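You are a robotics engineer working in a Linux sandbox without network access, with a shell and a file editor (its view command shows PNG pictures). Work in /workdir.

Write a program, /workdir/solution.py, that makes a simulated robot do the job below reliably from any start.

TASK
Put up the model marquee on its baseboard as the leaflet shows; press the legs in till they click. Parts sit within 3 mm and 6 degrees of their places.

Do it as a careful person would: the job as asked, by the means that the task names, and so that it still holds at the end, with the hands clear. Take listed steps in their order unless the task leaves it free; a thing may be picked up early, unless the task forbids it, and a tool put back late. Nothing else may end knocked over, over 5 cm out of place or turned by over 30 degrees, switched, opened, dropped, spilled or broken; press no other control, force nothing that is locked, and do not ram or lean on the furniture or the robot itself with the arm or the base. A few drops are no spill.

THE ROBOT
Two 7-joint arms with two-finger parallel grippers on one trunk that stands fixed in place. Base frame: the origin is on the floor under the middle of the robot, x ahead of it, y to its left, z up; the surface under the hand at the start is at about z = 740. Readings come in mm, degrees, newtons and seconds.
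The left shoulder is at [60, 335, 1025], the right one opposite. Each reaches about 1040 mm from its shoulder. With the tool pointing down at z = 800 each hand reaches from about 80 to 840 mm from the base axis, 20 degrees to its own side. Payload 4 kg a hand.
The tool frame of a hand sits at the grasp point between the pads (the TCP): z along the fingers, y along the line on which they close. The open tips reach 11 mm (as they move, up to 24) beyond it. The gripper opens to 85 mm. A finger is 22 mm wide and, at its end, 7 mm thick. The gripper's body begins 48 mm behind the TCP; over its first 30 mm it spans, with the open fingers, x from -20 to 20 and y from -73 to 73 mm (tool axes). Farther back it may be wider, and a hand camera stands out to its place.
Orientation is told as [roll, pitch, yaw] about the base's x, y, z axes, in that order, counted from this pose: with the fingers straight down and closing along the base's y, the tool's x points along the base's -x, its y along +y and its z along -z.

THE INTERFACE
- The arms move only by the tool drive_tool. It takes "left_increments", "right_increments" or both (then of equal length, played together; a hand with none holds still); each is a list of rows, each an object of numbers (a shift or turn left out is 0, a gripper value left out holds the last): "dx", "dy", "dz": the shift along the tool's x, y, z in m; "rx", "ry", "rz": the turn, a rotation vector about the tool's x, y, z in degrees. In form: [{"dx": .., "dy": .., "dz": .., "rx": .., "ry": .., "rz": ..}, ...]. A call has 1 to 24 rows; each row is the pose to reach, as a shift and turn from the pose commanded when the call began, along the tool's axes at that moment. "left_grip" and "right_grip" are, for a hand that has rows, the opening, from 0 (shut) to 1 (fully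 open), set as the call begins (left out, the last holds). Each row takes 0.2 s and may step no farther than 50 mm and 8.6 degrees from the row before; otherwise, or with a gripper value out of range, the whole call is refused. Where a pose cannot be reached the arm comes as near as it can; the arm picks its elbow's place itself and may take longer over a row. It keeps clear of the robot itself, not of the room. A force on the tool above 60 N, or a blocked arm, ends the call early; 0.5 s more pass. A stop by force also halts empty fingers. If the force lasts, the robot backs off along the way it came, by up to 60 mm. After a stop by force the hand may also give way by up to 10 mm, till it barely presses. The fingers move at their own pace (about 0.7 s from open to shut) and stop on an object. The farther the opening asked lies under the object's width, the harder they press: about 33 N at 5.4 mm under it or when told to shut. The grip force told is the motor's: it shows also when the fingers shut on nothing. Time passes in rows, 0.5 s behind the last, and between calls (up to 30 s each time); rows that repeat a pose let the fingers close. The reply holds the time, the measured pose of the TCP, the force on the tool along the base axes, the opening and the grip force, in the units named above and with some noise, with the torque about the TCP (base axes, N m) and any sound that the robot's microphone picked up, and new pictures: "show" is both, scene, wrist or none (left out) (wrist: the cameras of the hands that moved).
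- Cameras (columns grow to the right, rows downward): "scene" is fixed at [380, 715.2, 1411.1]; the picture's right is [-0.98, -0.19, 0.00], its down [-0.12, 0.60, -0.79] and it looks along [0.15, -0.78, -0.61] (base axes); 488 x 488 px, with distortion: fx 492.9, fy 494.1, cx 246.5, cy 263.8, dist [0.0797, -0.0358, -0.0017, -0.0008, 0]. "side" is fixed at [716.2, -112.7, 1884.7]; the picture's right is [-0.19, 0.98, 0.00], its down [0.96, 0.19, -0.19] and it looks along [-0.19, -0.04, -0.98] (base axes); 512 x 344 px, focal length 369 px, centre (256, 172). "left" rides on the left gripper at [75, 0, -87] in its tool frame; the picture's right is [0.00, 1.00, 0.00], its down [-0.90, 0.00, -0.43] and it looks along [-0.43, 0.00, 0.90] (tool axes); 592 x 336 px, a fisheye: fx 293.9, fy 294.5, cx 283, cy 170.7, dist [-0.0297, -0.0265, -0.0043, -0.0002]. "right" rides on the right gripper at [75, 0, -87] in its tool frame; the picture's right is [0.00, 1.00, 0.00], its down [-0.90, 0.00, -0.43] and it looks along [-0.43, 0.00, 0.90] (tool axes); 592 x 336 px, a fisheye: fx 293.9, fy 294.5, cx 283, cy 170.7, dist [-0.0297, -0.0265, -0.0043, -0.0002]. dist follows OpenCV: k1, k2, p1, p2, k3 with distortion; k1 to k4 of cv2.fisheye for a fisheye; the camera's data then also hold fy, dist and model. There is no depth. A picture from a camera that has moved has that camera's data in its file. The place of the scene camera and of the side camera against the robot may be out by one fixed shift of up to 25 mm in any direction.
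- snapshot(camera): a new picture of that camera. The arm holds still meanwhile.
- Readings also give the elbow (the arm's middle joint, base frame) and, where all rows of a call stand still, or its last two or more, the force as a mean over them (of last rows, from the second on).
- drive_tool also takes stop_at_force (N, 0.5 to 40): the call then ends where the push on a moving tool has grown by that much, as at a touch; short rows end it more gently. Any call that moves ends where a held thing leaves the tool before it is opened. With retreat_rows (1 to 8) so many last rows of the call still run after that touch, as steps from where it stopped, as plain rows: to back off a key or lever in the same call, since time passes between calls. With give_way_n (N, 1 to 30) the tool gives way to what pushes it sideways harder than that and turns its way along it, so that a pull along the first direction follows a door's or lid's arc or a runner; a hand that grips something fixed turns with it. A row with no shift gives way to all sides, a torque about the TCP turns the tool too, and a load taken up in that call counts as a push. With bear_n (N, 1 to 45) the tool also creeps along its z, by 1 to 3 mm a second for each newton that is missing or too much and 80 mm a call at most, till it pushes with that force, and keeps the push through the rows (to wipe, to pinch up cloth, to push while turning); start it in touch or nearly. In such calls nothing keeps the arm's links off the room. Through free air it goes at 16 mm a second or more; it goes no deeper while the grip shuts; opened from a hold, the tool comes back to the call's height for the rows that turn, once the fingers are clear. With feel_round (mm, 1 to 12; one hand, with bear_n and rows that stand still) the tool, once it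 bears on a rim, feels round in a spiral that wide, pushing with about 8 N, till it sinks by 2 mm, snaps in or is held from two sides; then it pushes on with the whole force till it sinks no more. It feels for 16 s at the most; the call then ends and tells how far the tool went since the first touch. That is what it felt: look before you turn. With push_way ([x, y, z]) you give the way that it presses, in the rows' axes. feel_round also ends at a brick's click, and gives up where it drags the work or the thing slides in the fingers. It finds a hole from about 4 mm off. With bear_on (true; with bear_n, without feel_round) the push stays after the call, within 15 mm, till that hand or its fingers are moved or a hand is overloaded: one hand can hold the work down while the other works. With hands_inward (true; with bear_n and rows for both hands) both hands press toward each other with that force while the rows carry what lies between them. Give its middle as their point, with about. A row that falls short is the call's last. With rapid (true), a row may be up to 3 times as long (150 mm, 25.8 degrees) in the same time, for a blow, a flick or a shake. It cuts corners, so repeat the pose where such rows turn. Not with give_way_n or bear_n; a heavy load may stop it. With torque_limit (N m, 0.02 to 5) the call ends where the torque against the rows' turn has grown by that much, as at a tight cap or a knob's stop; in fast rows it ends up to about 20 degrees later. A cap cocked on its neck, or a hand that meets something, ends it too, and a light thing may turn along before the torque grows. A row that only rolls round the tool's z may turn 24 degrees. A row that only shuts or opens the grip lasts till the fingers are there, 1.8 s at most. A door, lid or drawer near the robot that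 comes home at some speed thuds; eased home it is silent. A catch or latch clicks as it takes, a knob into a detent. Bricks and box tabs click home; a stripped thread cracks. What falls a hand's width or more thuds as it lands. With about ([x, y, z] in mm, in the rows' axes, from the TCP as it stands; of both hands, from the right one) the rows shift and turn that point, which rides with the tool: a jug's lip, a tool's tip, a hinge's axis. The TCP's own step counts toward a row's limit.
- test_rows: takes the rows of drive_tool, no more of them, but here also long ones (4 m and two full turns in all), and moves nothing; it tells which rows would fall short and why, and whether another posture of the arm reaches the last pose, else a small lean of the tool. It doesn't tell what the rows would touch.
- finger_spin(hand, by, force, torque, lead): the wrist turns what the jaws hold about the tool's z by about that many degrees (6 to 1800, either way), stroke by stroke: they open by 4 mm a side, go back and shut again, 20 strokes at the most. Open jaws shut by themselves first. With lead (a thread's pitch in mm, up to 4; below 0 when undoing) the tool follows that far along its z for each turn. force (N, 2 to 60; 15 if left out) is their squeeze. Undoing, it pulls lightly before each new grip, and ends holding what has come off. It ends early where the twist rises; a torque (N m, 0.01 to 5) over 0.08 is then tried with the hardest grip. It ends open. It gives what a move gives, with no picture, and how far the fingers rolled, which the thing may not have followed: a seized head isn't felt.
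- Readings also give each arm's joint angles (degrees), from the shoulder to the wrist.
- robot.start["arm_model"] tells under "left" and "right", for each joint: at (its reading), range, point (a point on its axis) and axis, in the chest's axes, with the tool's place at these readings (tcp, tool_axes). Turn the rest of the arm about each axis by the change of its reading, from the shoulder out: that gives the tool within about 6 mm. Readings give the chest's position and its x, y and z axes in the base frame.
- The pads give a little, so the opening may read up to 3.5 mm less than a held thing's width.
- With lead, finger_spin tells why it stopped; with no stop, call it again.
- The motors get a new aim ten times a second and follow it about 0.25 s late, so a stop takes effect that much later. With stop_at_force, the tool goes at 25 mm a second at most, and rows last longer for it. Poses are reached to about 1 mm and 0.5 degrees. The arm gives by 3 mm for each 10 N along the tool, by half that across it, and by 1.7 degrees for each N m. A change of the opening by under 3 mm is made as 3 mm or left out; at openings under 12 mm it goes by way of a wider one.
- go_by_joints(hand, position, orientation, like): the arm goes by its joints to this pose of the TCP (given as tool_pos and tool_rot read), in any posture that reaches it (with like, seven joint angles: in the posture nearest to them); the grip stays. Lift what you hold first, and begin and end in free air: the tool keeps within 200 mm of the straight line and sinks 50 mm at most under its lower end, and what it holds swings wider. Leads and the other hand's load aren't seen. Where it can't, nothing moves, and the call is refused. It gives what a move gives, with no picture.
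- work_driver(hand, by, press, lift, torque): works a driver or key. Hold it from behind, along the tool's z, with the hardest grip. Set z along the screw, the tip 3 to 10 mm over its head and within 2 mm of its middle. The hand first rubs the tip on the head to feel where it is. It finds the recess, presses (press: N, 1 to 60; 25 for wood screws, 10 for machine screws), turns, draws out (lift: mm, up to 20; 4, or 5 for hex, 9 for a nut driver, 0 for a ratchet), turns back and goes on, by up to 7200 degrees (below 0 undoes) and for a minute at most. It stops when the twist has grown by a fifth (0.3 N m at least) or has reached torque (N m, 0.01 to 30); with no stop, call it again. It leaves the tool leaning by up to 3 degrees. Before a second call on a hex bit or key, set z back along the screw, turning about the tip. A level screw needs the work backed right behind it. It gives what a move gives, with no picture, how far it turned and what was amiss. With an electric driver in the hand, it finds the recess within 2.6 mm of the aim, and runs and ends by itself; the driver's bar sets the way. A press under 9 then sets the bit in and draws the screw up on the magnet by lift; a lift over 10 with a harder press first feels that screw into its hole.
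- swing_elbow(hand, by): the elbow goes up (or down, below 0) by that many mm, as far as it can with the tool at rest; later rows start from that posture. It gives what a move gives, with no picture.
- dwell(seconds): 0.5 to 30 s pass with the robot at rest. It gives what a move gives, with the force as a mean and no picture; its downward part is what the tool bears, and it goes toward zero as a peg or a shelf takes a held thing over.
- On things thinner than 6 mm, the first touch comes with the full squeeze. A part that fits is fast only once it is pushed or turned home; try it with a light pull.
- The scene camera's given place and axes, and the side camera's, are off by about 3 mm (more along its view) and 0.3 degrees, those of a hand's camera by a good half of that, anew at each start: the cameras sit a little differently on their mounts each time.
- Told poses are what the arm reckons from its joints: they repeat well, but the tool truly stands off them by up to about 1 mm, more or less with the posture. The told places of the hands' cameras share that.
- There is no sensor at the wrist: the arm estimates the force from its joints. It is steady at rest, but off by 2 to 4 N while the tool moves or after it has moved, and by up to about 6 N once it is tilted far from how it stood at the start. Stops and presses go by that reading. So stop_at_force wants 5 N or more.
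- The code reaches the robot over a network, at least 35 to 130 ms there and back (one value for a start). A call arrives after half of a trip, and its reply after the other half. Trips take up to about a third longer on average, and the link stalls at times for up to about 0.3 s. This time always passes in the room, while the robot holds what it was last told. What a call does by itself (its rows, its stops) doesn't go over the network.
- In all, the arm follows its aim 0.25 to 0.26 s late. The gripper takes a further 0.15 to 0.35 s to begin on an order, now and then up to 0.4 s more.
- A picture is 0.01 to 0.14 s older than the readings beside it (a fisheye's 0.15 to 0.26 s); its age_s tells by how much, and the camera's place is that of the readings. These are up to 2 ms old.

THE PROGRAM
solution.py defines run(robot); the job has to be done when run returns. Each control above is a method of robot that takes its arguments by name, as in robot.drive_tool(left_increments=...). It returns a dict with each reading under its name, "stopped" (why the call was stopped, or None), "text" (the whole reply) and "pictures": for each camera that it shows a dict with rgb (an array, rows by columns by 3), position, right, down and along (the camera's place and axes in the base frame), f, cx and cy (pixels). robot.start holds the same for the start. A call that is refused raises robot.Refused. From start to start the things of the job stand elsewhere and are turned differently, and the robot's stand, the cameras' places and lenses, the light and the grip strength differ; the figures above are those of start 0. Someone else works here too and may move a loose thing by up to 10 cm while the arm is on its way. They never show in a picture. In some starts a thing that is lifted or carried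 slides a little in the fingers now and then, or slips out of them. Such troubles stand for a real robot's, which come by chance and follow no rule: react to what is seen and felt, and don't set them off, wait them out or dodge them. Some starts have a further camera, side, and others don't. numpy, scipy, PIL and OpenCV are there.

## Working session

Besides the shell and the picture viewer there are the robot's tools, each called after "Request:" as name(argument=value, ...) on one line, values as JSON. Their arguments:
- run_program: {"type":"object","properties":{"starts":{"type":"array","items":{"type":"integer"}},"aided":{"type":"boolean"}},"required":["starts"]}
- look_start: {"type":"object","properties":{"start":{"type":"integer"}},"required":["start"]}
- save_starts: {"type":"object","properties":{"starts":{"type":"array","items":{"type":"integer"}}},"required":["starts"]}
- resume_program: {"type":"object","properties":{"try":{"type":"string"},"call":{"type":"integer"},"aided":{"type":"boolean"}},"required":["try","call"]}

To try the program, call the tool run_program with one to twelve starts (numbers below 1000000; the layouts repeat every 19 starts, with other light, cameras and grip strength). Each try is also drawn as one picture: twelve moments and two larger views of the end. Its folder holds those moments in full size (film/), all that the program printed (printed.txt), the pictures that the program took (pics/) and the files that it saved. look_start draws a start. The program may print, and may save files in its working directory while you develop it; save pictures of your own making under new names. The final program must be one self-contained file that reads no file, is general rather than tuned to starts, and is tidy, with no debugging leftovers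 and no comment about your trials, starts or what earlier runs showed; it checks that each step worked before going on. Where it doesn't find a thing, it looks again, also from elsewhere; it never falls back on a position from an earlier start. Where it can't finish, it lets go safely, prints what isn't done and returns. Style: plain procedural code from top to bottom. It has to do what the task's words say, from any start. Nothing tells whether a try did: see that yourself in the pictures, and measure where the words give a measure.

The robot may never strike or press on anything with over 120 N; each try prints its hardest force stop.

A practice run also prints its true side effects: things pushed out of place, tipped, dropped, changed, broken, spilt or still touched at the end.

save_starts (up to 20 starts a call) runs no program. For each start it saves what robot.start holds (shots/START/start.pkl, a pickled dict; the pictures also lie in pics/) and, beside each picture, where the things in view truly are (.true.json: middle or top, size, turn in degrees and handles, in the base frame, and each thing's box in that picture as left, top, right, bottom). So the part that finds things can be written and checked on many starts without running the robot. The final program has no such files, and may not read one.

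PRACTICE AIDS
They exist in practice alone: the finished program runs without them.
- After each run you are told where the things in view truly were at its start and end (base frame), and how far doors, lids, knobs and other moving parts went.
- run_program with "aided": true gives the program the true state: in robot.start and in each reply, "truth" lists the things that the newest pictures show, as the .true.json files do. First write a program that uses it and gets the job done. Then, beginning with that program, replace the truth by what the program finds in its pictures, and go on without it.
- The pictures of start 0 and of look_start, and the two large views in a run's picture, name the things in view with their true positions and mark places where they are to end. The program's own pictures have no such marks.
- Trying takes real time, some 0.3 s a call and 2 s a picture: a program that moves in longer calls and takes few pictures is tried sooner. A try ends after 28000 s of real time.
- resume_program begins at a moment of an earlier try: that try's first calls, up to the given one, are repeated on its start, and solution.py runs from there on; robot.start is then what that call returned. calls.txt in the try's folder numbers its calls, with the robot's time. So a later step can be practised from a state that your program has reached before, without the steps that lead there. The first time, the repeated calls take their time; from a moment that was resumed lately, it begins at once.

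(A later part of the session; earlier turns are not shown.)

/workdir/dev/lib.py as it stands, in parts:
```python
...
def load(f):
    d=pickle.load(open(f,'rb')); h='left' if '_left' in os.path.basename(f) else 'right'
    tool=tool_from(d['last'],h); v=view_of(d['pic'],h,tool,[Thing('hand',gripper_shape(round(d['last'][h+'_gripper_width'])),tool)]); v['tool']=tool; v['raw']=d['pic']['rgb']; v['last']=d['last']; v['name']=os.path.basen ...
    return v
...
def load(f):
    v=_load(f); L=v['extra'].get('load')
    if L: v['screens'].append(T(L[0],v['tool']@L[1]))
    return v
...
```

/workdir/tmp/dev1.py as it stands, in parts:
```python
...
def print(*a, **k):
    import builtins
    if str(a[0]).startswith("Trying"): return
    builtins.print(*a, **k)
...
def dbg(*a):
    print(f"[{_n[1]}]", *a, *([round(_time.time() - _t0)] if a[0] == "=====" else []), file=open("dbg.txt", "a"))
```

```bash
cd /workdir && grep -n "def is_gone" -B32 -A14 src/*.py | cut -c1-170; cat dev/dbg.py; cat dev/build.sh
```

```text
src/d_hunt.py-41-        seen = points[in_picture(view, project(view, points))]
src/d_hunt.py-42-        np.add.at(counts, (paints_at(view, seen, bodies + view["screens"])[0], colours_at(view, seen)), 1)
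src/d_hunt.py-43-    shares = (counts / (counts.sum(axis=1, keepdims=True) + 1)).reshape(-1, *PALETTE)
src/d_hunt.py-44-    state["palettes"] = gaussian_filter(shares, (0, 0.8, 0.8, 1.2)).reshape(counts.shape)
src/d_hunt.py-45-
src/d_hunt.py-46-
src/d_hunt.py-47-def support(views, points, bodies):
src/d_hunt.py-48-    """From 0 to 1, how far the colours seen at some points speak for some bodies and not for what is behind."""
src/d_hunt.py-49-    own = state["palettes"][[PAINTS[body.kind] for body in bodies]].max(axis=0)
src/d_hunt.py-50-    votes = np.full((len(views), len(points)), UNSEEN, np.float32)
src/d_hunt.py-51-    for view, vote in zip(views, votes):
src/d_hunt.py-52-        others = [body for body in view["screens"] + state["things"] + [state["table"]] if body not in bodies]
src/d_hunt.py-53-        pixels = project(view, points)
src/d_hunt.py-54-        seen = np.flatnonzero(in_picture(view, pixels))
src/d_hunt.py-55-        _, first, back = np.unique(pixels[seen].round() @ (1, 10000), return_index=True, return_inverse=True)
src/d_hunt.py-56-        colours, (paints, lengths) = colours_at(view, points[seen[first]]), paints_at(view, points[seen[first]], others)
src/d_hunt.py-57-        behind = np.where(paints == PAINTS["room"], own[colours], state["palettes"][paints, colours])
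src/d_hunt.py-58-        odds = (own[colours] + 1e-5) / (own[colours] + behind + 3e-5)
src/d_hunt.py-59-        in_front = np.linalg.norm(points[seen] - camera_of(view)[:3, 3], axis=1) < lengths[back] + 1
src/d_hunt.py-60-        vote[seen] = np.where(in_front, odds[back], UNSEEN)
src/d_hunt.py-61-    return votes.mean(axis=0)
src/d_hunt.py-62-
src/d_hunt.py-63-
src/d_hunt.py-64-def core_points(bodies):
src/d_hunt.py-65-    return np.vstack([carry_points(body.pose, body.shape["core"][:120 if body is bodies[0] else 20])
src/d_hunt.py-66-                      for body in bodies])
src/d_hunt.py-67-
src/d_hunt.py-68-
src/d_hunt.py-69-def presence(bodies, views):
src/d_hunt.py-70-    return support(views, core_points(bodies), bodies).mean()
src/d_hunt.py-71-
src/d_hunt.py-72-
src/d_hunt.py:73:def is_gone(thing, views):
src/d_hunt.py-74-    """Whether the views show the background where a thing should be. That cannot be told of a standing leg."""
src/d_hunt.py-75-    return (thing.kind != "leg" or tilt_of(thing.pose) > 60) and presence([thing], views) < ABSENT
src/d_hunt.py-76-
src/d_hunt.py-77-
src/d_hunt.py-78-def climb(bodies, axes, volume, freedom):
src/d_hunt.py-79-    """Moves bodies to where they fill the most of a volume's support, by a random search."""
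src/d_hunt.py-80-    about = shift(*middle_of(bodies[0]))
src/d_hunt.py-81-    points, corner, cell = core_points(bodies) - about[:3, 3], [axis[0] for axis in axes], axes[0][1] - axes[0][0]
src/d_hunt.py-82-    odds = volume.astype(float) ** 14
src/d_hunt.py-83-    if not freedom[2]:
src/d_hunt.py-84-        odds = odds * (np.abs(axes[2] - about[2, 3]) < cell) + 1e-30
src/d_hunt.py-85-    places = np.unravel_index(CHANCE.choice(odds.size, 1600, p=odds.ravel() / odds.sum()), odds.shape)
src/d_hunt.py-86-    steps = np.c_[corner + cell * np.transpose(places) - about[:3, 3], CHANCE.uniform(-180, 180, (1600, 3))]
src/d_hunt.py-87-    scores = np.zeros(len(steps))

# ---- dev hooks
import pickle as _pk, sys as _sys, time as _time
np.set_printoptions(precision=2, suppress=True, linewidth=200)
_n = [0, 0]
_call = call
_t0 = _time.time(); _LIMIT = [3600]
def print(*a, **k):
    import builtins
    if str(a[0]).startswith("Trying"): return
    builtins.print(*a, **k)
def call(control, **a):
    if _time.time() - _t0 > _LIMIT[0] or state["dead_ends"] > 1: raise SystemExit("dev guard")
    try:
        r = _call(control, **a)
    except Trouble as e:
        r = state["readings"]
        open("log.txt", "a").write(f"{_n[1]} TROUBLE {control} {e} t={r.get('t')} {r.get('left_tool_pos')} {r.get('right_tool_pos')} {r['stopped']}\n")
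        raise
    _n[1] += 1
    if control == "snapshot":
        _n[0] += 1
        if "palettes" in state and not state.get("_saved"):
            state["_saved"] = True; _pk.dump(state["palettes"].astype(np.float32), open("palettes.pk", "wb"))
        f = _sys._getframe(2); tag = f.f_code.co_name + "-" + f.f_back.f_code.co_name
        world = [dict(kind=b.kind, pose=b.pose, seat=b.seat, on=b.on and b.on.kind) for b in state.get("things", [])]
        load = state["load"][a["camera"]]
        _pk.dump({"pic": r["pictures"][a["camera"]], "last": {k: v for k, v in state["readings"].items() if k not in ("pictures", "truth")},
                  "truth": r.get("truth"), "world": world, "load": load and (load[0].kind, load[1]), "mount": state["mount"], "table": table_z(), "outline": state["table"].shape and state["table"].shape["corners"][0][::2, :2], "lost": [[(b.kind, b.pose) for b in B] for B in state["lost"]]}, open(f"s{_n[1]:04d}_{a['camera']}_{tag.replace('<','').replace('>','')}.pkl", "wb"))
    else:
        h = a.get("hand") or ("left" if "left_increments" in a else "right")
        extra = [l for l in r["text"].split("\n") if not l.startswith(("t:", "left_", "right_", "chest", "left joints", "right joints"))]
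        open("log.txt", "a").write(f"{_n[1]} t={r.get('t')} {_sys._getframe(2).f_code.co_name}<{_sys._getframe(3).f_code.co_name} {h[0]} n={len(a.get(h + '_increments', []))} {r.get(h + '_tool_pos')} {r.get(h + '_tool_rot')} F={r.get(h + '_wrist_force')} w={r.get(h + '_gripper_width')} J={np.round(r.get(h + '_joint angles', [])).astype(int)} {extra or ''}\n")
    return r
def dbg(*a):
    print(f"[{_n[1]}]", *a, *([round(_time.time() - _t0)] if a[0] == "=====" else []), file=open("dbg.txt", "a"))
cd /workdir; cat src/*.py dev/dbg.py "$@" > solution.py; python3 -c "import solution"
```

```bash
cd /workdir && ls runs/024_start232 | head -20; find runs/024_start232 -name 'dbg.txt'; f=$(find runs/024_start232 -name 'dbg.txt'); sed -n 150,215p $f | cut -c1-200
```

```text
calls.txt
dbg.txt
film
film.png
log.txt
palettes.pk
pics
printed.txt
s0005_left_look_over_table-take_stock.pkl
s0007_left_look_over_table-take_stock.pkl
s0010_right_look_over_table-take_stock.pkl
s0012_right_look_over_table-take_stock.pkl
s0014_right_look_at-take_stock.pkl
s0016_right_look_at-take_stock.pkl
s0018_right_look_at-take_stock.pkl
s0020_right_look_at-take_stock.pkl
s0022_right_look_at-take_stock.pkl
s0026_left_look_at-take_stock.pkl
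s0028_left_look_at-take_stock.pkl
s0030_left_look_at-take_stock.pkl
runs/024_start232/dbg.txt
```

```bash
cd /workdir && wc runs/024_start232/dbg.txt; tail -75 runs/024_start232/dbg.txt | cut -c1-200
```

```text
 137 1294 6982 runs/024_start232/dbg.txt
[129] locate board 0.57 0.7 0.77 [ 0.    0.14  0.42 -0.01 -0.04 -0.1 ]
[129] loadA 0.52 0.53 [ 1.26 -1.91 -0.12] 10.1
[129] loadB 0.53 0.54 [ 0.77 -1.11 -0.52] 10.1
[131] short 2.7 [-2.  -0.9  3.9] None
[132] pressed 18 -7.7 [-5.  -1.6 18.4] True
[136] locate board 0.58 0.71 0.8 [ 0.03 -0.04 -0.2  -0.01  0.08 -0.02]
[136] ===== 5 leg right direct 0 [ 0.  0. 92.] 27 0.0 527
[138] locate leg rack 0.58 0.98 0.38 [-0.08 -0.27 -0.11 -0.06  0.06 -0.06]
[140] close [ 0.21  0.01  0.01 -0.   -0.01  0.  ]
[141] width 10.1
[144] locate board 0.59 0.61 0.67 [ 0.05  0.18  0.38 -0.02 -0.02  0.03]
[144] loadA 0.48 0.48 [ 1.81 -1.86 -0.76] 10.1
[144] loadB 0.48 0.39 [ 0.69  1.12 -5.11] 10.1
[146] short 2.6 [-3. -2.  4.] None
[147] pressed 18 -7.6 [-6.  -2.6 18.3] True
[151] locate board 0.57 0.62 0.69 [ 0.13  0.04  0.08 -0.01 -0.02 -0.01]
[151] ===== 6 truss right direct 30 [-6.75  0.   63.69] 29 1.7 632
[153] locate truss rack 0.58 0.86 0.86 [-0.39  0.23 -0.18  0.06  0.08 -0.03]
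[155] close [-0.24  0.1   0.11 -0.06  0.01 -0.12]
[156] width 12.4
[159] locate board 0.55 0.59 0.68 [-0.19 -0.41  0.06 -0.11 -0.07  0.11]
[159] loadA! 0.28 0.48 [-1.25 -3.1  -1.27] 12.1
[159] loadB! 0.48 0.58 [-0.12 -5.72 -0.11] 12.1
[161] short 1.7 [-1.7 -1.   2. ] None
[164] locate board 0.54 0.59 0.69 [ 0.24 -0.43 -0.09 -0.07 -0.05 -0.12]
[164] seated1 truss 0.59 0.67 0.8
[164] ===== 7 truss left direct 30 [-6.75  0.   63.69] 29 1.7 673
[169] locate truss rack 0.62 0.83 0.85 [ 0.02 -0.36 -0.34 -0.06  0.07 -0.06]
[171] close [-0.32  0.14  0.13 -0.09  0.01 -0.18]
[172] width 12.4
[175] locate board 0.54 0.64 0.65 [-0.19  0.57 -0.93  0.01 -0.    0.04]
[175] loadA 0.16 0.19 [-0.55 -2.3   0.14] 4.9
[175] loadB 0.19 0.24 [ 2.36 -3.73  2.  ] 4.9
[177] short 0.8 [-1.6  2.2  0.1] None
[180] locate board 0.55 0.62 0.66 [-0.08 -0.07 -0.16 -0.01  0.   -0.02]
[180] seated1 truss 0.1 0.46 2.0
[191] hunt truss 0.38 [ 680.62 -142.85  802.06] [-0.  0.  1.] [ 682.47 -143.49  758.9 ]
[191] ===== 7 truss right direct 10 [ 1.74  0.   61.85] 29 0.2 758
[193] locate board 0.6 0.85 0.98 [ 0.14  0.01  0.21  0.16 -0.01  0.01]
[195] close [ 0.02  0.06 -0.04 -0.01 -0.03  0.09]
[196] width 12.1
[199] locate board 0.61 0.81 0.87 [ 0.07  0.48 -0.07  0.04 -0.08 -0.01]
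[199] loadA 0.64 0.64 [-0.03 -0.35 -0.25] 12.1
[199] loadB 0.64 0.63 [ 0.05 -0.47 -0.3 ] 12.1
[201] short 2.6 [-1.1 -0.9  4.6] None
[204] locate board 0.58 0.81 0.86 [-0.1  -0.6   0.17 -0.08  0.01 -0.04]
[204] seated1 truss 0.63 0.84 0.9
[204] ===== 8 truss left direct 20 [ 3.42  0.   61.4 ] 29 0.6 789
[207] locate truss rack 0.7 0.88 0.93 [-0.81  0.14 -0.57 -0.06 -0.05  0.09]
[209] close [ 0.21  0.03  0.07  0.02  0.06 -0.01]
[210] width 12.4
[213] locate board 0.58 0.77 0.7 [-0.37 -0.25 -0.46 -0.07 -0.02 -0.05]
[213] loadA! 0.19 0.36 [-2.13 -3.72 -0.03] 12.1
[213] loadB! 0.36 0.69 [  0.54 -12.51  -2.63] 12.1
[215] short 1.7 [-3.1  2.   3.9] None
[218] locate board 0.57 0.76 0.74 [-0.04  0.44 -0.2   0.07  0.07  0.11]
[218] seated1 truss 0.66 0.89 1.2
[228] seated4 truss 0.48 0.73 1.0
[228] seated4 truss 0.44 0.83 0.5
[228] seated4 truss 0.49 0.74 0.4
[228] ===== 9 rail right direct 40 [-47.37   0.    26.23] 23 5.6 856
[230] locate rail rack 0.65 0.88 0.86 [ 0.76  0.02 -0.06 -0.04 -0.16 -0.13]
[232] close [-0.32  0.03  0.25  0.03 -0.    0.04]
[233] width 12.8
[236] locate board 0.48 0.36 0.29 [ 0.46  0.74  0.41  0.05 -0.18  0.11]
[236] loadA 0.57 0.57 [ 0.28 -0.05 -0.12] 12.8
[236] loadB 0.57 0.57 [ 0.28 -0.05 -0.12] 12.8
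[238] short 2.5 [-0.7 -1.2  5.8] None
[241] locate board 0.52 0.59 0.55 [ 0.45  0.16  0.33 -0.01 -0.08  0.06]
[241] seated1 rail 0.7 0.94 0.5
[241] ===== 10 rail right direct 0 [-40.   0.  22.] 23 1.1 909
[244] locate rail rack 0.6 0.92 0.89 [-0.28 -0.43 -0.47 -0.   -0.02 -0.08]
[246] close [-0.41  0.02 -0.07  0.    0.03  0.  ]
[247] width 13.1
[250] locate board 0.58 0.68 0.66 [-0.7  -0.9  -0.41 -0.05  0.29 -0.06]
```

```bash
cd /workdir && cat dev/cs.py; python3 dev/cs.py 024_start232 169 181 1.5 tmp/x.png; sed -n '/^172 /,/^181 /p' runs/024_start232/log.txt | cut -c1-260
```

```text
import glob,sys
from PIL import Image, ImageDraw
run,a,b=sys.argv[1],int(sys.argv[2]),int(sys.argv[3]); sc=float(sys.argv[4])
F=[f for f in sorted(glob.glob(f'/workdir/runs/{run}/pics/*.png')) if a<=int(f.split('/')[-1][:3])<=b]
w,h=int(592*sc),int(336*sc); n=1800//w
M=Image.new('RGB',(w*n,h*((len(F)+n-1)//n)))
for k,f in enumerate(F):
    im=Image.open(f).convert('RGB').resize((w,h)); ImageDraw.Draw(im).text((2,2),f.split('/')[-1][:5],fill=(255,255,0)); M.paste(im,(w*(k%n),h*(k//n)))
M.save(sys.argv[5])
172 t=422.8 set_fingers<grip l n=1 [674.5, 168.3, 814.6] [0.3, -30.0, -14.9] F=[-3.0, 1.4, 0.5] w=12.4 J=[-18  61 -60  98  93  44 111] 
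173 t=424.6 follow<withdraw l n=6 [674.2, 167.6, 854.5] [0.4, -30.0, -14.9] F=[-1.5, 1.1, -1.3] w=12.1 J=[-19  57 -62  96  86  46 117] 
174 t=428.0 follow<travel l n=14 [676.0, -143.3, 955.6] [-0.3, -30.0, -2.6] F=[-2.3, 2.6, -0.3] w=4.9 J=[ 30  64 -57  42  76  76 115] 
176 t=430.1 follow<insert l n=5 [675.9, -142.4, 932.9] [-0.3, -30.0, -2.6] F=[-1.4, 2.0, -0.2] w=4.9 J=[ 29  64 -56  45  76  74 113] 
177 t=432.4 lower<insert l n=9 [676.2, -142.6, 915.1] [-0.3, -30.0, -2.6] F=[-1.6, 2.2, 0.1] w=4.9 J=[ 29  65 -56  46  77  72 111] 
178 t=433.8 set_fingers<release l n=1 [676.0, -142.8, 915.5] [-0.3, -30.0, -2.6] F=[-1.9, 2.1, 0.2] w=28.8 J=[ 29  66 -56  46  77  73 111] 
179 t=435.8 follow<withdraw l n=7 [676.3, -142.7, 970.2] [-0.3, -30.0, -2.6] F=[-2.3, 1.8, -0.3] w=28.8 J=[ 31  63 -57  40  74  77 117] 
181 t=441.5 follow<travel l n=24 [429.9, 560.3, 1049.0] [0.0, 0.1, 135.1] F=[-1.0, -0.4, 0.8] w=28.8 J=[-69  28 -58  83  24  82  55] 
```

```bash
cd /workdir && cat src/e_motion.py
```

```text
# ---------------------------------------------------------------- the arms

def call(control, **arguments):
    """Uses one of the robot's controls, keeps its readings and listens for a click."""
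    robot = state["robot"]
    try:
        reply = getattr(robot, control)(**arguments)
    except robot.Refused as refusal:
        raise Trouble(f"the robot refused a move: {refusal}") from refusal
    if "t" in reply:
        state["readings"] = reply
    state["clicked"] |= "snap" in str(reply.get("heard"))
    return reply


def unload(hand):
    """Books the part that a hand held as a thing in the room again."""
    (part, held), state["load"][hand] = state["load"][hand], None
    part.pose = tool_pose(hand) @ held
    state["things"].append(part)
    return part


def reading(hand, name):
    return np.array(state["readings"][f"{hand}_{name}"], float)


def tool_pose(hand):
    return shift(*reading(hand, "tool_pos")) @ turn("xyz", reading(hand, "tool_rot")) @ FINGERS_DOWN


def opening_of(hand):
    return float(reading(hand, "gripper_width"))


def angle_about(axis, start, end):
    return np.degrees(np.arctan2(np.cross(start, end) @ axis, start @ end))


def shoulder_to_wrist(hand, tool):
    return tool[:3, 3] - WRIST_TO_TCP * tool[:3, 2] - state["shoulder"][hand]


def posture_for(hand, tool):
    """The joint angles for a pose of the tool, with the elbow up and somewhat outward."""
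    side, reach = SIDE[hand], shoulder_to_wrist(hand, tool)
    length, way = np.linalg.norm(reach), unit(reach)
    above = unit(UP - way[2] * way)
    out = np.cos(ELBOW_OUT) * above + np.sin(ELBOW_OUT) * side * np.cross(above, way)
    lean = np.clip((UPPER_ARM ** 2 + length ** 2 - FOREARM ** 2) / (2 * UPPER_ARM * length), -0.999, 0.999)
    upper = lean * way + np.sqrt(1 - lean ** 2) * out
    fore, fingers = unit(reach - UPPER_ARM * upper), tool[:3, 2]
    shoulder, elbow, wrist = unit(np.cross([UP, upper, fore], [upper, fore, fingers]))
    return np.array([-side * np.degrees(np.arctan2(upper[1], upper[0])), angle_about(shoulder, UP, upper),
                     angle_about(side * upper, shoulder, elbow), angle_about(elbow, upper, fore),
                     angle_about(side * fore, elbow, wrist), angle_about(wrist, fore, fingers),
                     angle_about(side * fingers, wrist, -tool[:3, 1])])


def strain(hand, tool):
    """0 for a pose that the arm takes with ease, 1 or more for one that is beyond it."""
    joints, reach = posture_for(hand, tool), shoulder_to_wrist(hand, tool)
    near_trunk = min((200 - reach[0]) / 80, (-SIDE[hand] * reach[1] - 35) / 100)
    return max(0, near_trunk, (np.linalg.norm(reach) - 670) / 57, (joints[3] - 128) / 14, (abs(joints[4]) - 100) / 50,
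               (joints[5] - 100) / 15, (28 - joints[5]) / 18, (abs(joints[6]) - 155) / 25)


def worst_strain(hand, poses):
    return max(strain(hand, pose) for pose in poses)


def drive(hand, poses, opening=None, **options):
    """Sends the tool through up to 24 poses in one call. Keeps track of the pose it aims at and of its load."""
    start = state["aim"][hand]
    steps = [step_between(start, pose) / [1000, 1000, 1000, 1, 1, 1] for pose in poses]
    options[f"{hand}_increments"] = [dict(zip(("dx", "dy", "dz", "rx", "ry", "rz"), step.tolist()))
                                     for step in steps]
    if opening is not None:
        options[f"{hand}_grip"] = opening / FULL_OPENING
    reply = call("drive_tool", **options)
    if not reply["stopped"]:
        state["aim"][hand] = poses[-1]
    elif "on the row's line" in reply["stopped"]:
        whole, done = step_between(start, poses[-1]), step_between(start, tool_pose(hand))
        state["aim"][hand] = start @ step_pose(whole * min(done @ whole / (whole @ whole + 1e-9), 1))
    else:
        state["aim"][hand] = tool_pose(hand)
    if state["load"][hand] and opening_of(hand) < 1.5:
        part = unload(hand)
        lose([part])
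        raise Trouble(f"the {part.kind} slipped out of the fingers")
    return reply


def line_between(start, end, stride):
    distance, angle = gap_between(start, end)
    count = int(max(distance / stride, angle / 8)) + 1
    return [start @ step_pose(step_between(start, end) * k / count) for k in range(1, count + 1)]


def in_calls(poses):
    return np.array_split(poses, (len(poses) + 23) // 24)


def follow(hand, waypoints, stride=42, opening=None):
    """Moves the tool through free air and lets it come to rest at the last waypoint."""
    corners, goal = [state["aim"][hand]] + list(waypoints), waypoints[-1]
    poses = [pose for pair in zip(corners, corners[1:]) for pose in line_between(*pair, stride)]
    for part in in_calls(poses + [goal] * 2):
        reply = drive(hand, part, opening)
        distance, angle = gap_between(tool_pose(hand), part[-1])
        if reply["stopped"] or distance > 10 or angle > 3:
            state["aim"][hand] = tool_pose(hand)
            state["mishaps"].append(goal)
            raise Trouble(f"the {hand} hand did not get where it was sent ({reply['stopped'] or 'it fell short'})")
    if distance > 1.5 or angle > 0.7:
        state["aim"][hand] = goal @ step_pose(0.8 * step_between(goal, tool_pose(hand)))
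        drive(hand, [goal] * 3)
    else:
        state["aim"][hand] = shift(*0.25 * (tool_pose(hand) - goal)[:3, 3]) @ goal


def lower(hand, goal, stride=4.9, force=7.0):
    """Moves the tool slowly towards a pose, up to a touch. Gives how far from the pose it ends."""
    for part in in_calls(line_between(state["aim"][hand], goal, stride)):
        if drive(hand, part, stop_at_force=force)["stopped"]:
            break
    return gap_between(tool_pose(hand), goal)[0]


def set_fingers(hand, opening):
    drive(hand, [state["aim"][hand]], opening)


def set_posture(hand, tool):
    """Brings the arm into its usual posture at a pose in free air."""
    turned = Rotation.from_matrix((tool @ FINGERS_DOWN)[:3, :3]).as_euler("xyz", degrees=True)
    like = np.clip(posture_for(hand, tool), -172, 172)
    call("go_by_joints", hand=hand, position=tool[:3, 3].tolist(), orientation=turned.tolist(),
         like=like.tolist())
    state["aim"][hand] = tool if max(gap_between(tool_pose(hand), tool)) < 2 else tool_pose(hand)


def hand_pose(hand, x, y, z, spin=0.0, lean=0.0):
    """A pose with the fingers down, spun the way that the hand's wrist has room for."""
    return upright(x, y, z, SIDE[hand] * spin) @ turn("y", lean) @ FINGERS_DOWN


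def sweep_between(hand, start, end):
    """Poses on the straight way between two, turning the way round that the wrist allows."""
    spins = []
    for pose in (start, end):
        reach = shoulder_to_wrist(hand, pose)
        bearing = np.degrees(np.arctan2(reach[1], reach[0]))
        yaw = np.degrees(np.arctan2(-pose[0, 1], pose[1, 1]))
        joints = reading(hand, "joint angles") if pose is state["aim"][hand] else posture_for(hand, pose)
        spins.append(yaw + 360 * np.round((bearing + SIDE[hand] * (165 - joints[6]) - yaw) / 360))
    first, last = (turn("z", -spin) @ shift(*-pose[:3, 3]) @ pose for spin, pose in zip(spins, (start, end)))
    leaning = step_between(first, last)
    angle = np.hypot(spins[1] - spins[0], np.linalg.norm(leaning))
    count = int(max(gap_between(start, end)[0] / 38, angle / 7.5)) + 1
    return [upright(*(start[:3, 3] + share * (end - start)[:3, 3]), spins[0] + share * (spins[1] - spins[0]))
            @ first @ step_pose(share * leaning) for share in np.linspace(0, 1, count + 1)]


def hand_bodies(hand, tool, opening=None):
    """The hand and what it holds, with the tool at a pose."""
    bodies = [Thing("hand", gripper_shape(round(opening_of(hand) if opening is None else opening)), tool)]
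    if state["load"][hand]:
        part, held = state["load"][hand]
        bodies.append(Thing(part.kind, part.shape, tool @ held))
    return bodies


def look(hand):
    picture, tool = call("snapshot", camera=hand)["pictures"][hand], tool_pose(hand)
    state["mount"].setdefault(hand, inverse(tool) @ told_camera(picture))
    return view_of(picture, hand, tool, hand_bodies(hand, tool))


# ---------------------------------------------------------------- keeping clear

def home_of(hand):
    return hand_pose(hand, 480, SIDE[hand] * 340, TABLE_Z + 340, 45)


def parking_of(hand):
    return hand_pose(hand, 430, SIDE[hand] * 560, TABLE_Z + 310, 135)


def window_of(points):
    i, j = cells_of(points)
    return np.s_[i.min():i.max() + 1, j.min():j.max() + 1]


def height_map(hand, without=None):
    """The top of all that a hand could meet while the other is parked, for each cell of the map.
    A laden rack or board that has been moved may be anywhere near where it was."""
    tops, places = np.full(MAP_SIZE, table_z(), np.float32), map_points(0.0)
    for body in state["things"] + hand_bodies(OTHER[hand], parking_of(OTHER[hand])):
        for planes, corners in zip(body.shape["hulls"], body.shape["corners"]) if body is not without else []:
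            window, planes = window_of(carry_points(body.pose, corners)), planes @ inverse(body.pose)
            rates, margins = planes[:, 2] + 1e-9, CELL / 2 * np.hypot(planes[:, 0], planes[:, 1])
            meets = (margins - places[window] @ planes[:, :3].T - planes[:, 3]) / rates
            top, bottom = np.where(rates > 0, meets, 1e9).min(axis=2), np.where(rates < 0, meets, 0).max(axis=2)
            tops[window] = np.maximum(tops[window], top * (top > bottom))
    for points in (skin_points(bodies) for bodies in state["lost"] if len(bodies) > 1):
        window = window_of(np.vstack([points - MOVED_BY, points + MOVED_BY]))
        tops[window] = np.maximum(tops[window], points[:, 2].max())
    return tops


def widened(tops, margin):
    return cv2.dilate(tops, cv2.getStructuringElement(cv2.MORPH_ELLIPSE, (2 * round(margin / CELL) + 1,) * 2))


def skin_points(bodies):
    return np.vstack([carry_points(body.pose, body.shape["skin"]) for body in bodies])


def headroom(tops, points):
    return (points[:, 2] - tops[cells_of(points)]).min()


def route(hand, start, goal, skin, tops):
    """Poses that lead straight up, across above all that is or may have been put in the way, and straight down."""
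    poses, ceiling = sweep_between(hand, start, goal), np.maximum(widened(tops, CLEARANCE), table_z() + 70) + CLEARANCE
    heights = np.array([pose[2, 3] - min(0, headroom(ceiling, carry_points(pose, skin))) for pose in poses])
    heights = np.max([heights, np.r_[heights[1:], 0], np.r_[0, heights[:-1]]], axis=0)
    heights = np.minimum(np.maximum.accumulate(heights), np.maximum.accumulate(heights[::-1])[::-1])
    return [raised(pose, height - pose[2, 3]) for pose, height in zip(poses, heights)] + [goal]


def travel(hand, goal, opening=None):
    """Takes a hand to a pose above everything else. The fingers open only once they are clear."""
    skin = skin_points(hand_bodies(hand, np.eye(4)) + hand_bodies(hand, np.eye(4), opening))
    start, home, tops = state["aim"][hand], home_of(hand), height_map(hand)
    way = route(hand, start, goal, skin, tops)
    leaving, arriving = (shift(*0.5 * (home - pose)[:3, 3]) @ pose for pose in (start, goal))
    for stops in ([start, home, goal], [start, leaving, arriving, goal], [start, leaving, home, arriving, goal]):
        if worst_strain(hand, way) > 1:
            round_about = [pose for pair in zip(stops, stops[1:]) for pose in route(hand, *pair, skin, tops)]
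            way = min(way, round_about, key=lambda poses: worst_strain(hand, poses))
    if opening and opening > opening_of(hand) + 10 and gap_between(way[0], state["aim"][hand])[0] > CLEARANCE:
        follow(hand, way[:1])
    follow(hand, way, opening=opening)


def backed(tool, distance):
    """A pose as straight above another as the planes of the pads allow."""
    return shift(*distance * unit(UP - tool[2, 1] * tool[:3, 1])) @ tool


def park(hand):
    if gap_between(tool_pose(hand), parking_of(hand))[0] > 20:
        travel(hand, parking_of(hand))


def take_turn(hand):
    """Makes room for one hand's work, and sets its arm right where the elbow has wandered."""
    park(OTHER[hand])
    if np.abs(reading(hand, "joint angles") - posture_for(hand, tool_pose(hand))).max() > 40:
        travel(hand, home_of(hand))
        set_posture(hand, home_of(hand))


def viewpoint(hand, target, spin, distance, slant=0, aside=0):
    """An easy pose in free air from which the hand points at a target, slanting towards its shoulder."""
    away = target - state["shoulder"][hand]
    bearing = np.degrees(np.arctan2(away[1], away[0]))
    skin = skin_points(hand_bodies(hand, np.eye(4), FULL_OPENING))
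    ceiling, choices = widened(height_map(hand), CLEARANCE) + CLEARANCE, []
    for tilt, short in itertools.product(range(-30, 51, 10), (0, 80, 160)):
        pose = upright(*target, bearing) @ shift(-short) @ turn("y", -tilt)
        pose = pose @ hand_pose(hand, 0, 0, distance, spin) @ shift(aside)
        lift = -min(0, headroom(ceiling, carry_points(pose, skin)))
        pose = raised(pose, lift)
        choices.append((150 * strain(hand, pose) ** 2 + abs(tilt - slant) + (lift + short) / 2, pose))
    return min(choices, key=lambda choice: choice[0])[1]
```

View /workdir/tmp/x.png

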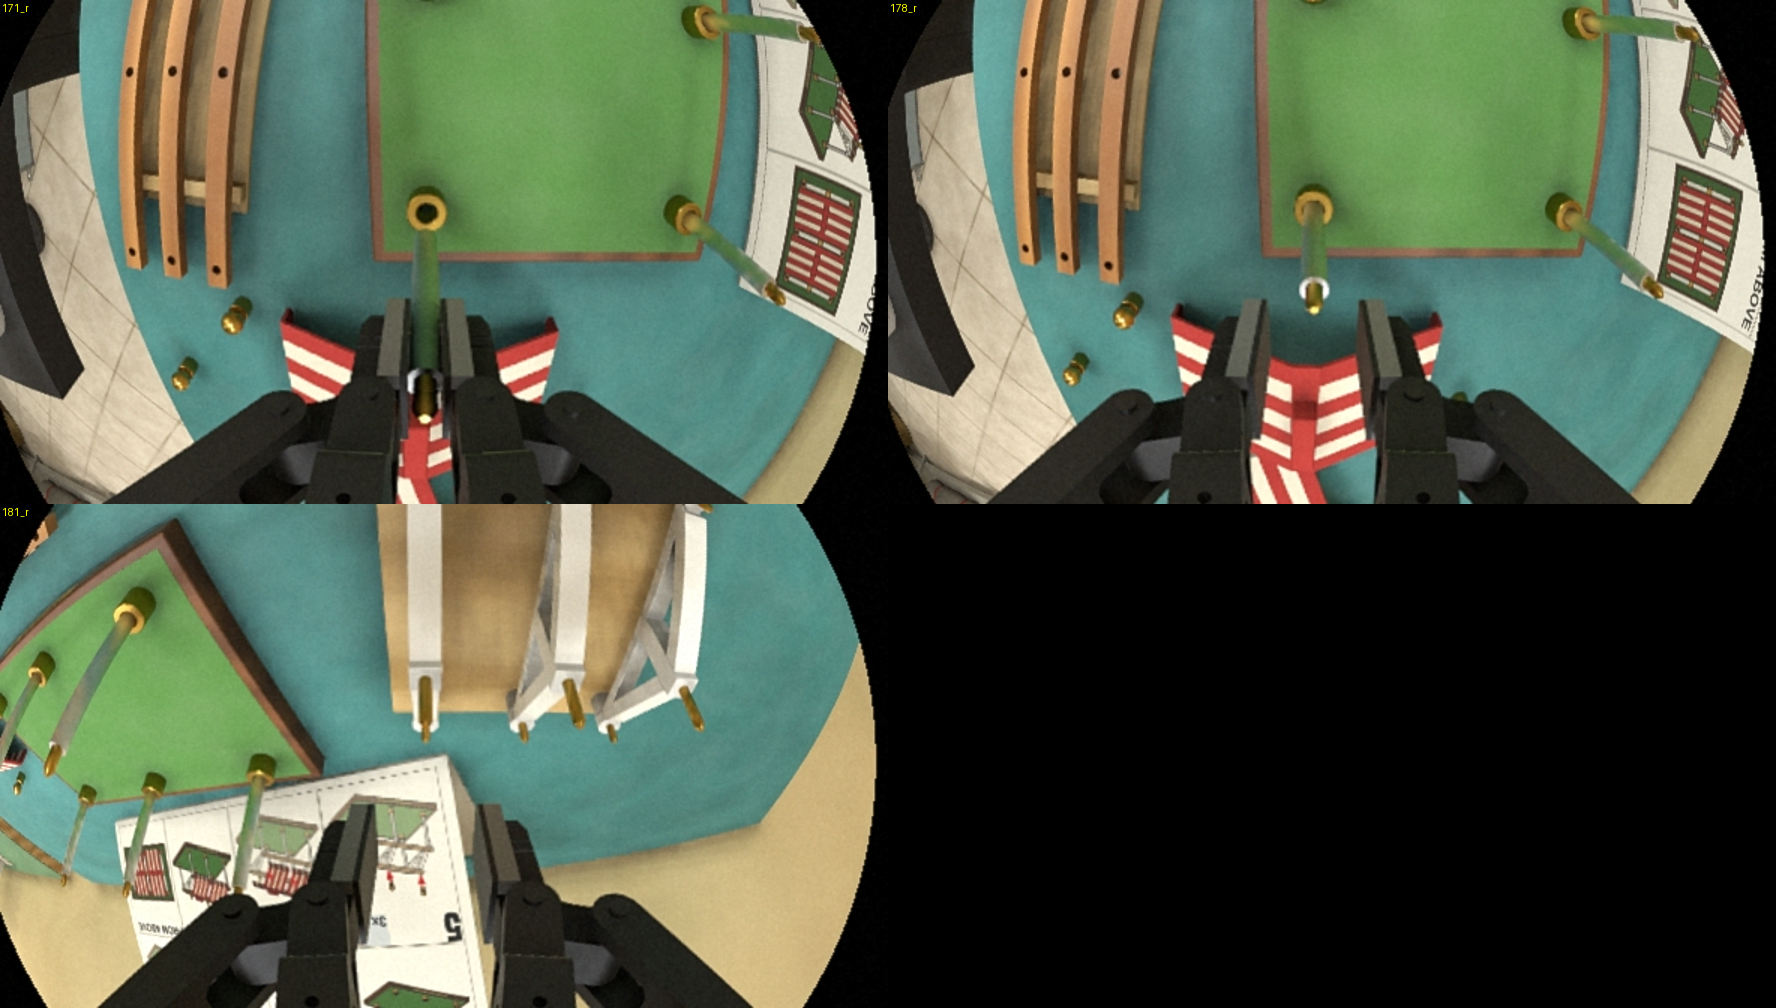

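```bash
cd /workdir && python3 - <<'E'
import pickle,glob,numpy as np
from PIL import Image
fs=[glob.glob(f'runs/024_start232/s{n:04d}_*')[0] for n in (171,175,180,213)]
M=Image.new('RGB',(1776,1008))
for k,f in enumerate(fs):
    d=pickle.load(open(f,'rb'))
    M.paste(Image.fromarray(np.array(d['pic']['rgb'],np.uint8)).resize((888,504)),(888*(k%2),504*(k//2)))
    print(f, d['last']['left_tool_pos'])
    for t in d['truth'] or []:
        if 'truss' in str(t.get('name')): print('  ',{a:b for a,b in t.items() if a!='box'})
M.save('tmp/x.png')
E
```

```text
runs/024_start232/s0171_left_grip-pick.pkl [674.3, 168.1, 814.5]
   {'name': 'roof truss', 'centre': [695.0, 219.0, 792.0], 'size': [14.0, 164.0, 84.0], 'yaw': -105.0, 'tilt': 0, 'foot_top_z': [750.0, 834.0]}
   {'name': 'roof truss', 'centre': [681.0, 166.0, 792.0], 'size': [14.0, 164.0, 84.0], 'yaw': -105.0, 'tilt': 0, 'foot_top_z': [750.0, 834.0]}
   {'name': 'roof truss', 'centre': [677.0, -259.0, 895.0], 'size': [14.0, 164.0, 84.0], 'yaw': -93.0, 'tilt': 0, 'foot_top_z': [853.0, 937.0]}
runs/024_start232/s0175_left_insert-build_in.pkl [676.0, -143.3, 955.6]
   {'name': 'roof truss', 'centre': [695.0, 219.0, 792.0], 'size': [14.0, 164.0, 84.0], 'yaw': -105.0, 'tilt': 0, 'foot_top_z': [750.0, 834.0]}
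   {'name': 'roof truss', 'centre': [681.0, -144.0, 907.0], 'size': [14.0, 164.0, 84.0], 'yaw': -74.0, 'tilt': 2, 'foot_top_z': [862.0, 953.0]}
   {'name': 'roof truss', 'centre': [677.0, -259.0, 895.0], 'size': [14.0, 164.0, 84.0], 'yaw': -93.0, 'tilt': 0, 'foot_top_z': [853.0, 937.0]}
runs/024_start232/s0180_left_build_in-advance.pkl [676.3, -142.7, 970.2]
   {'name': 'roof truss', 'centre': [695.0, 219.0, 792.0], 'size': [14.0, 164.0, 84.0], 'yaw': -105.0, 'tilt': 0, 'foot_top_z': [750.0, 834.0]}
   {'name': 'roof truss', 'centre': [681.0, -143.0, 800.0], 'size': [14.0, 164.0, 84.0], 'yaw': -73.0, 'tilt': 0, 'foot_top_z': [758.0, 842.0]}
   {'name': 'roof truss', 'centre': [677.0, -259.0, 895.0], 'size': [14.0, 164.0, 84.0], 'yaw': -93.0, 'tilt': 0, 'foot_top_z': [853.0, 937.0]}
runs/024_start232/s0213_left_insert-build_in.pkl [683.8, -28.0, 953.1]
   {'name': 'roof truss', 'centre': [687.0, -29.0, 920.0], 'size': [14.0, 164.0, 84.0], 'yaw': -93.0, 'tilt': 2, 'foot_top_z': [875.0, 966.0]}
   {'name': 'roof truss', 'centre': [682.0, -144.0, 895.0], 'size': [14.0, 164.0, 84.0], 'yaw': -93.0, 'tilt': 0, 'foot_top_z': [853.0, 937.0]}
   {'name': 'roof truss', 'centre': [677.0, -259.0, 895.0], 'size': [14.0, 164.0, 84.0], 'yaw': -93.0, 'tilt': 0, 'foot_top_z': [853.0, 937.0]}
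```

View /workdir/tmp/x.png

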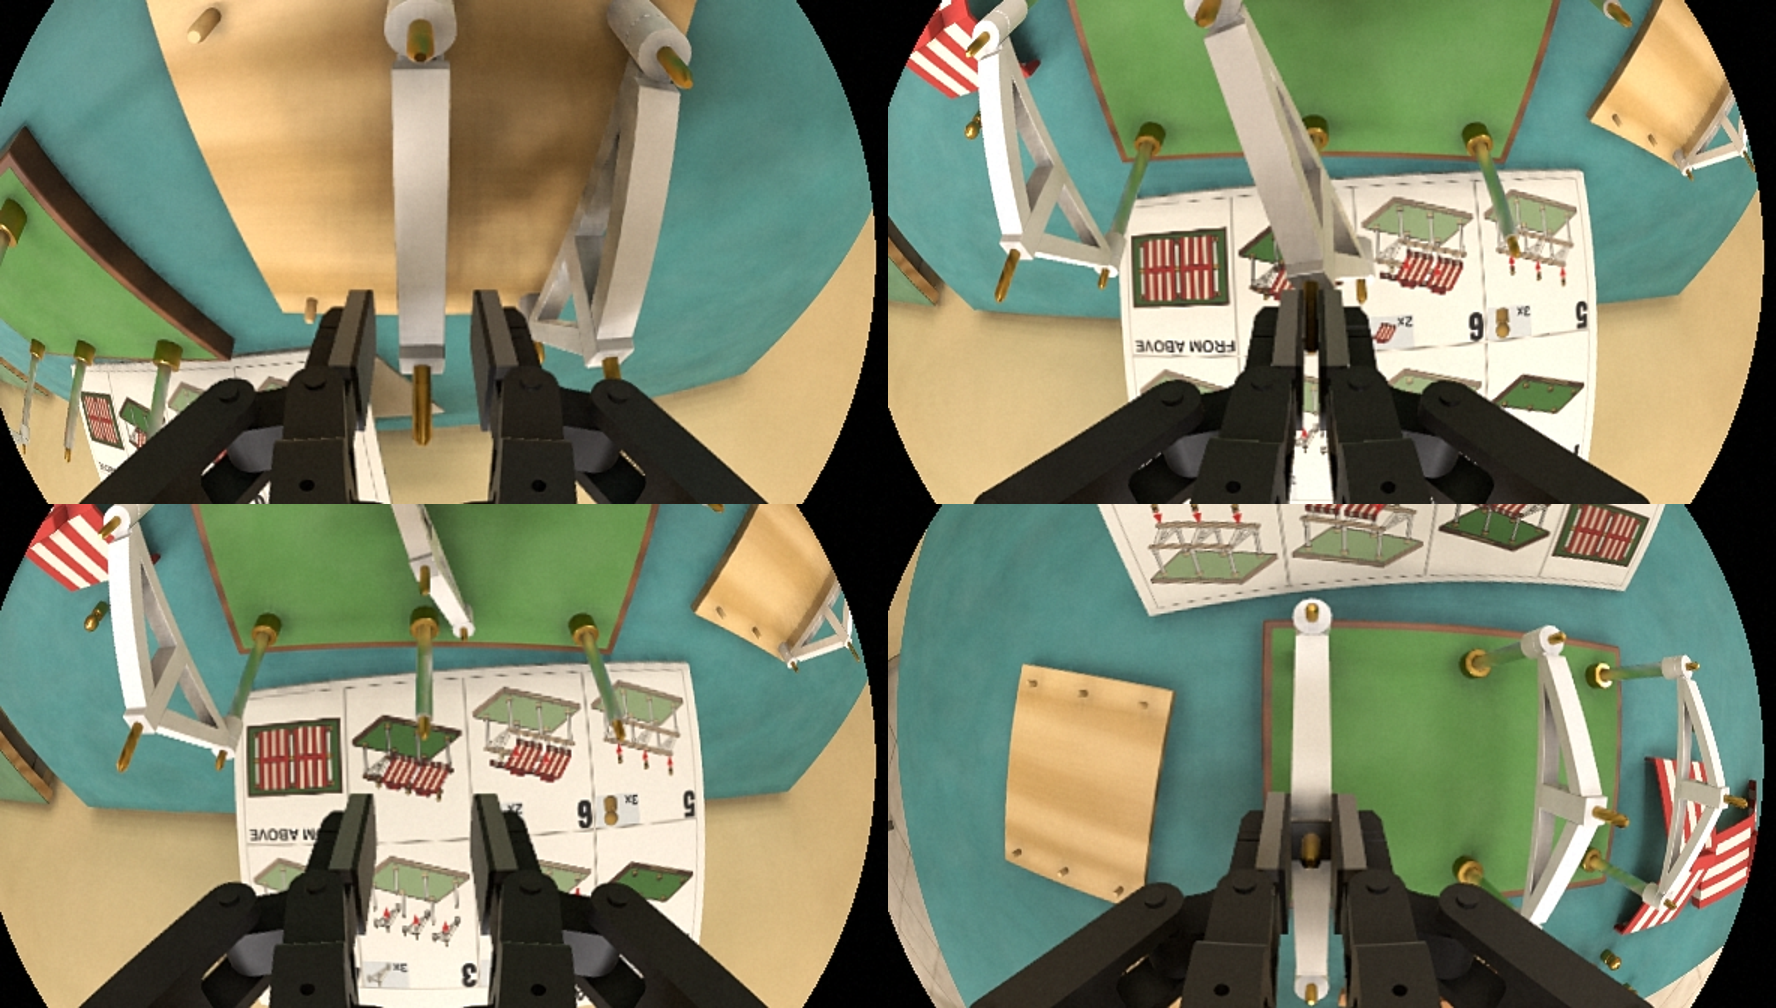

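```bash
cd /workdir && python3 - <<'E'
import glob,re,collections
n=collections.Counter()
for f in sorted(glob.glob('runs/*/dbg.txt')):
    kind=None;w=None
    for l in open(f):
        t=l.split()
        if '=====' in l: kind=t[3]; n[kind]+=1
        if len(t)>2 and t[1]=='width': w=float(t[2])
        if len(t)>2 and t[1].startswith('loadB'):
            try: o=float(t[-1])
            except: continue
            if w and abs(o-w)>1.5: print(f.split('/')[1],kind,w,l.strip())
print(n)
E
grep -n "def steps_within" -A14 src/*.py | cut -c1-160; grep -n "def line_up" -A32 src/*.py | cut -c1-160; grep -n "^def fit" -A52 src/c_vision.py | cut -c1-160
```

```text
024_start232 truss 12.4 [175] loadB 0.19 0.24 [ 2.36 -3.73  2.  ] 4.9
Counter({'leg': 533, 'truss': 237, 'rail': 221, 'finial': 186, 'bay': 116})
src/c_vision.py:176:def steps_within(*limits, stride=1.0):
src/c_vision.py-177-    """All steps on a grid, up to a limit for each of the three shifts and the three turns."""
src/c_vision.py-178-    return np.array(list(itertools.product(*(np.arange(-(limit // stride), limit // stride + 1) * stride
src/c_vision.py-179-                                             for limit in limits))))
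src/c_vision.py-180-
src/c_vision.py-181-
src/c_vision.py-182-def line_up(bodies, views, steps, about=None):
src/c_vision.py-183-    """Moves bodies by that one of some steps which lays their edges best along the pictures' edges."""
src/c_vision.py-184-    about = shift(*middle_of(bodies[0])) if about is None else about
src/c_vision.py-185-    turns, scores = Rotation.from_rotvec(steps[:, 3:], degrees=True).as_matrix(), np.zeros(len(steps))
src/c_vision.py-186-    for view in views:
src/c_vision.py-187-        points, _, normals = seen_edges(view, bodies)
src/c_vision.py-188-        points, normals = points[::len(points) // 250 + 1], normals[::len(points) // 250 + 1]
src/c_vision.py-189-        if len(points):
src/c_vision.py-190-            du, dv = view["slopes"]
src/c_vision.py:182:def line_up(bodies, views, steps, about=None):
src/c_vision.py-183-    """Moves bodies by that one of some steps which lays their edges best along the pictures' edges."""
src/c_vision.py-184-    about = shift(*middle_of(bodies[0])) if about is None else about
src/c_vision.py-185-    turns, scores = Rotation.from_rotvec(steps[:, 3:], degrees=True).as_matrix(), np.zeros(len(steps))
src/c_vision.py-186-    for view in views:
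src/c_vision.py-187-        points, _, normals = seen_edges(view, bodies)
src/c_vision.py-188-        points, normals = points[::len(points) // 250 + 1], normals[::len(points) // 250 + 1]
src/c_vision.py-189-        if len(points):
src/c_vision.py-190-            du, dv = view["slopes"]
src/c_vision.py-191-            uu, vv, uv = (du * du).sum(axis=2), (dv * dv).sum(axis=2), (du * dv).sum(axis=2)
src/c_vision.py-192-            field = cv2.GaussianBlur(np.dstack([uu - vv, 2 * uv]) / (uu + vv + 0.07 ** 2)[..., None], (0, 0), 1)
src/c_vision.py-193-            moved = carry_points(inverse(about), points) @ turns.transpose(0, 2, 1) + steps[:, None, :3]
src/c_vision.py-194-            wanted = np.c_[normals[:, 0] ** 2 - normals[:, 1] ** 2, 2 * normals[:, 0] * normals[:, 1]]
src/c_vision.py-195-            scores += (sample(field, project(view, carry_points(about, moved))) * wanted).sum(axis=(1, 2))
src/c_vision.py-196-    if scores.max() > 0:
src/c_vision.py-197-        move(bodies, about @ step_pose(steps[scores.argmax()]) @ inverse(about))
src/c_vision.py-198-
src/c_vision.py-199-
src/c_vision.py-200-def calibrate_on_pads(hand, views):
src/c_vision.py-201-    """Shifts a hand's camera so that the open pads show where they are."""
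src/c_vision.py-202-    pads = Thing("pads", pads_shape(), np.eye(4))
src/c_vision.py-203-    views = [dict(view, tool=np.eye(4), screens=[]) for view in views if view["hand"] == hand]
src/c_vision.py-204-    line_up([pads], views, steps_within(7, 7, 7, 0, 0, 0))
src/c_vision.py-205-    fit([pads], views, (3, 3, 3, 0, 0, 0), (4, 3, 2, 2))
src/c_vision.py-206-    state["mount"][hand] = inverse(pads.pose) @ state["mount"][hand]
src/c_vision.py-207-
src/c_vision.py-208-
src/c_vision.py-209-def calibrate_on_board(board, views):
src/c_vision.py-210-    """Turns each camera about its pads so that the board shows in one place from all sides."""
src/c_vision.py-211-    stiffness, pull = np.diag(np.r_[[0.3] * 6, 10, 10, 5, 0.01, 0.01, 5] ** -2), np.zeros(12)
src/c_vision.py-212-    guess = board.pose
src/c_vision.py-213-    for view in views:
src/c_vision.py-214-        line_up([board], [view], steps_within(9, 9, 0, 0, 0, 2))
160:def fit(bodies, views, spread, reaches=(4, 3, 2, 1.5, 1.5), about=None):
161-    """Moves bodies as one onto the pictures' edges, and gives the share of their edges that these bear
162-    out. The spread tells how freely they shift and turn about a pose, else about the first's middle."""
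163-    start = now = shift(*middle_of(bodies[0])) if about is None else about
164-    stiffness = 1 / np.maximum(spread, 1e-3) ** 2
165-    for reach in reaches:
166-        terms = [edge_terms(view, bodies, reach) for view in views]
167-        points, pulls, offsets, weights = (np.concatenate(column) for column in zip(*terms))
168-        rows = levers(now, points, pulls)
169-        weighted = rows.T * weights / (0.5 * reach) ** 2
170-        pull = weighted @ offsets + stiffness * step_between(now, start)
171-        before, now = now, now @ step_pose(np.linalg.solve(weighted @ rows + np.diag(stiffness), pull))
172-        move(bodies, now @ inverse(before))
173-    return weights.sum() / (len(weights) + 5)
174-
175-
176-def steps_within(*limits, stride=1.0):
177-    """All steps on a grid, up to a limit for each of the three shifts and the three turns."""
178-    return np.array(list(itertools.product(*(np.arange(-(limit // stride), limit // stride + 1) * stride
179-                                             for limit in limits))))
180-
181-
182-def line_up(bodies, views, steps, about=None):
183-    """Moves bodies by that one of some steps which lays their edges best along the pictures' edges."""
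184-    about = shift(*middle_of(bodies[0])) if about is None else about
185-    turns, scores = Rotation.from_rotvec(steps[:, 3:], degrees=True).as_matrix(), np.zeros(len(steps))
186-    for view in views:
187-        points, _, normals = seen_edges(view, bodies)
188-        points, normals = points[::len(points) // 250 + 1], normals[::len(points) // 250 + 1]
189-        if len(points):
190-            du, dv = view["slopes"]
191-            uu, vv, uv = (du * du).sum(axis=2), (dv * dv).sum(axis=2), (du * dv).sum(axis=2)
192-            field = cv2.GaussianBlur(np.dstack([uu - vv, 2 * uv]) / (uu + vv + 0.07 ** 2)[..., None], (0, 0), 1)
193-            moved = carry_points(inverse(about), points) @ turns.transpose(0, 2, 1) + steps[:, None, :3]
194-            wanted = np.c_[normals[:, 0] ** 2 - normals[:, 1] ** 2, 2 * normals[:, 0] * normals[:, 1]]
195-            scores += (sample(field, project(view, carry_points(about, moved))) * wanted).sum(axis=(1, 2))
196-    if scores.max() > 0:
197-        move(bodies, about @ step_pose(steps[scores.argmax()]) @ inverse(about))
198-
199-
200-def calibrate_on_pads(hand, views):
201-    """Shifts a hand's camera so that the open pads show where they are."""
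202-    pads = Thing("pads", pads_shape(), np.eye(4))
203-    views = [dict(view, tool=np.eye(4), screens=[]) for view in views if view["hand"] == hand]
204-    line_up([pads], views, steps_within(7, 7, 7, 0, 0, 0))
205-    fit([pads], views, (3, 3, 3, 0, 0, 0), (4, 3, 2, 2))
206-    state["mount"][hand] = inverse(pads.pose) @ state["mount"][hand]
207-
208-
209-def calibrate_on_board(board, views):
210-    """Turns each camera about its pads so that the board shows in one place from all sides."""
211-    stiffness, pull = np.diag(np.r_[[0.3] * 6, 10, 10, 5, 0.01, 0.01, 5] ** -2), np.zeros(12)
212-    guess = board.pose
```

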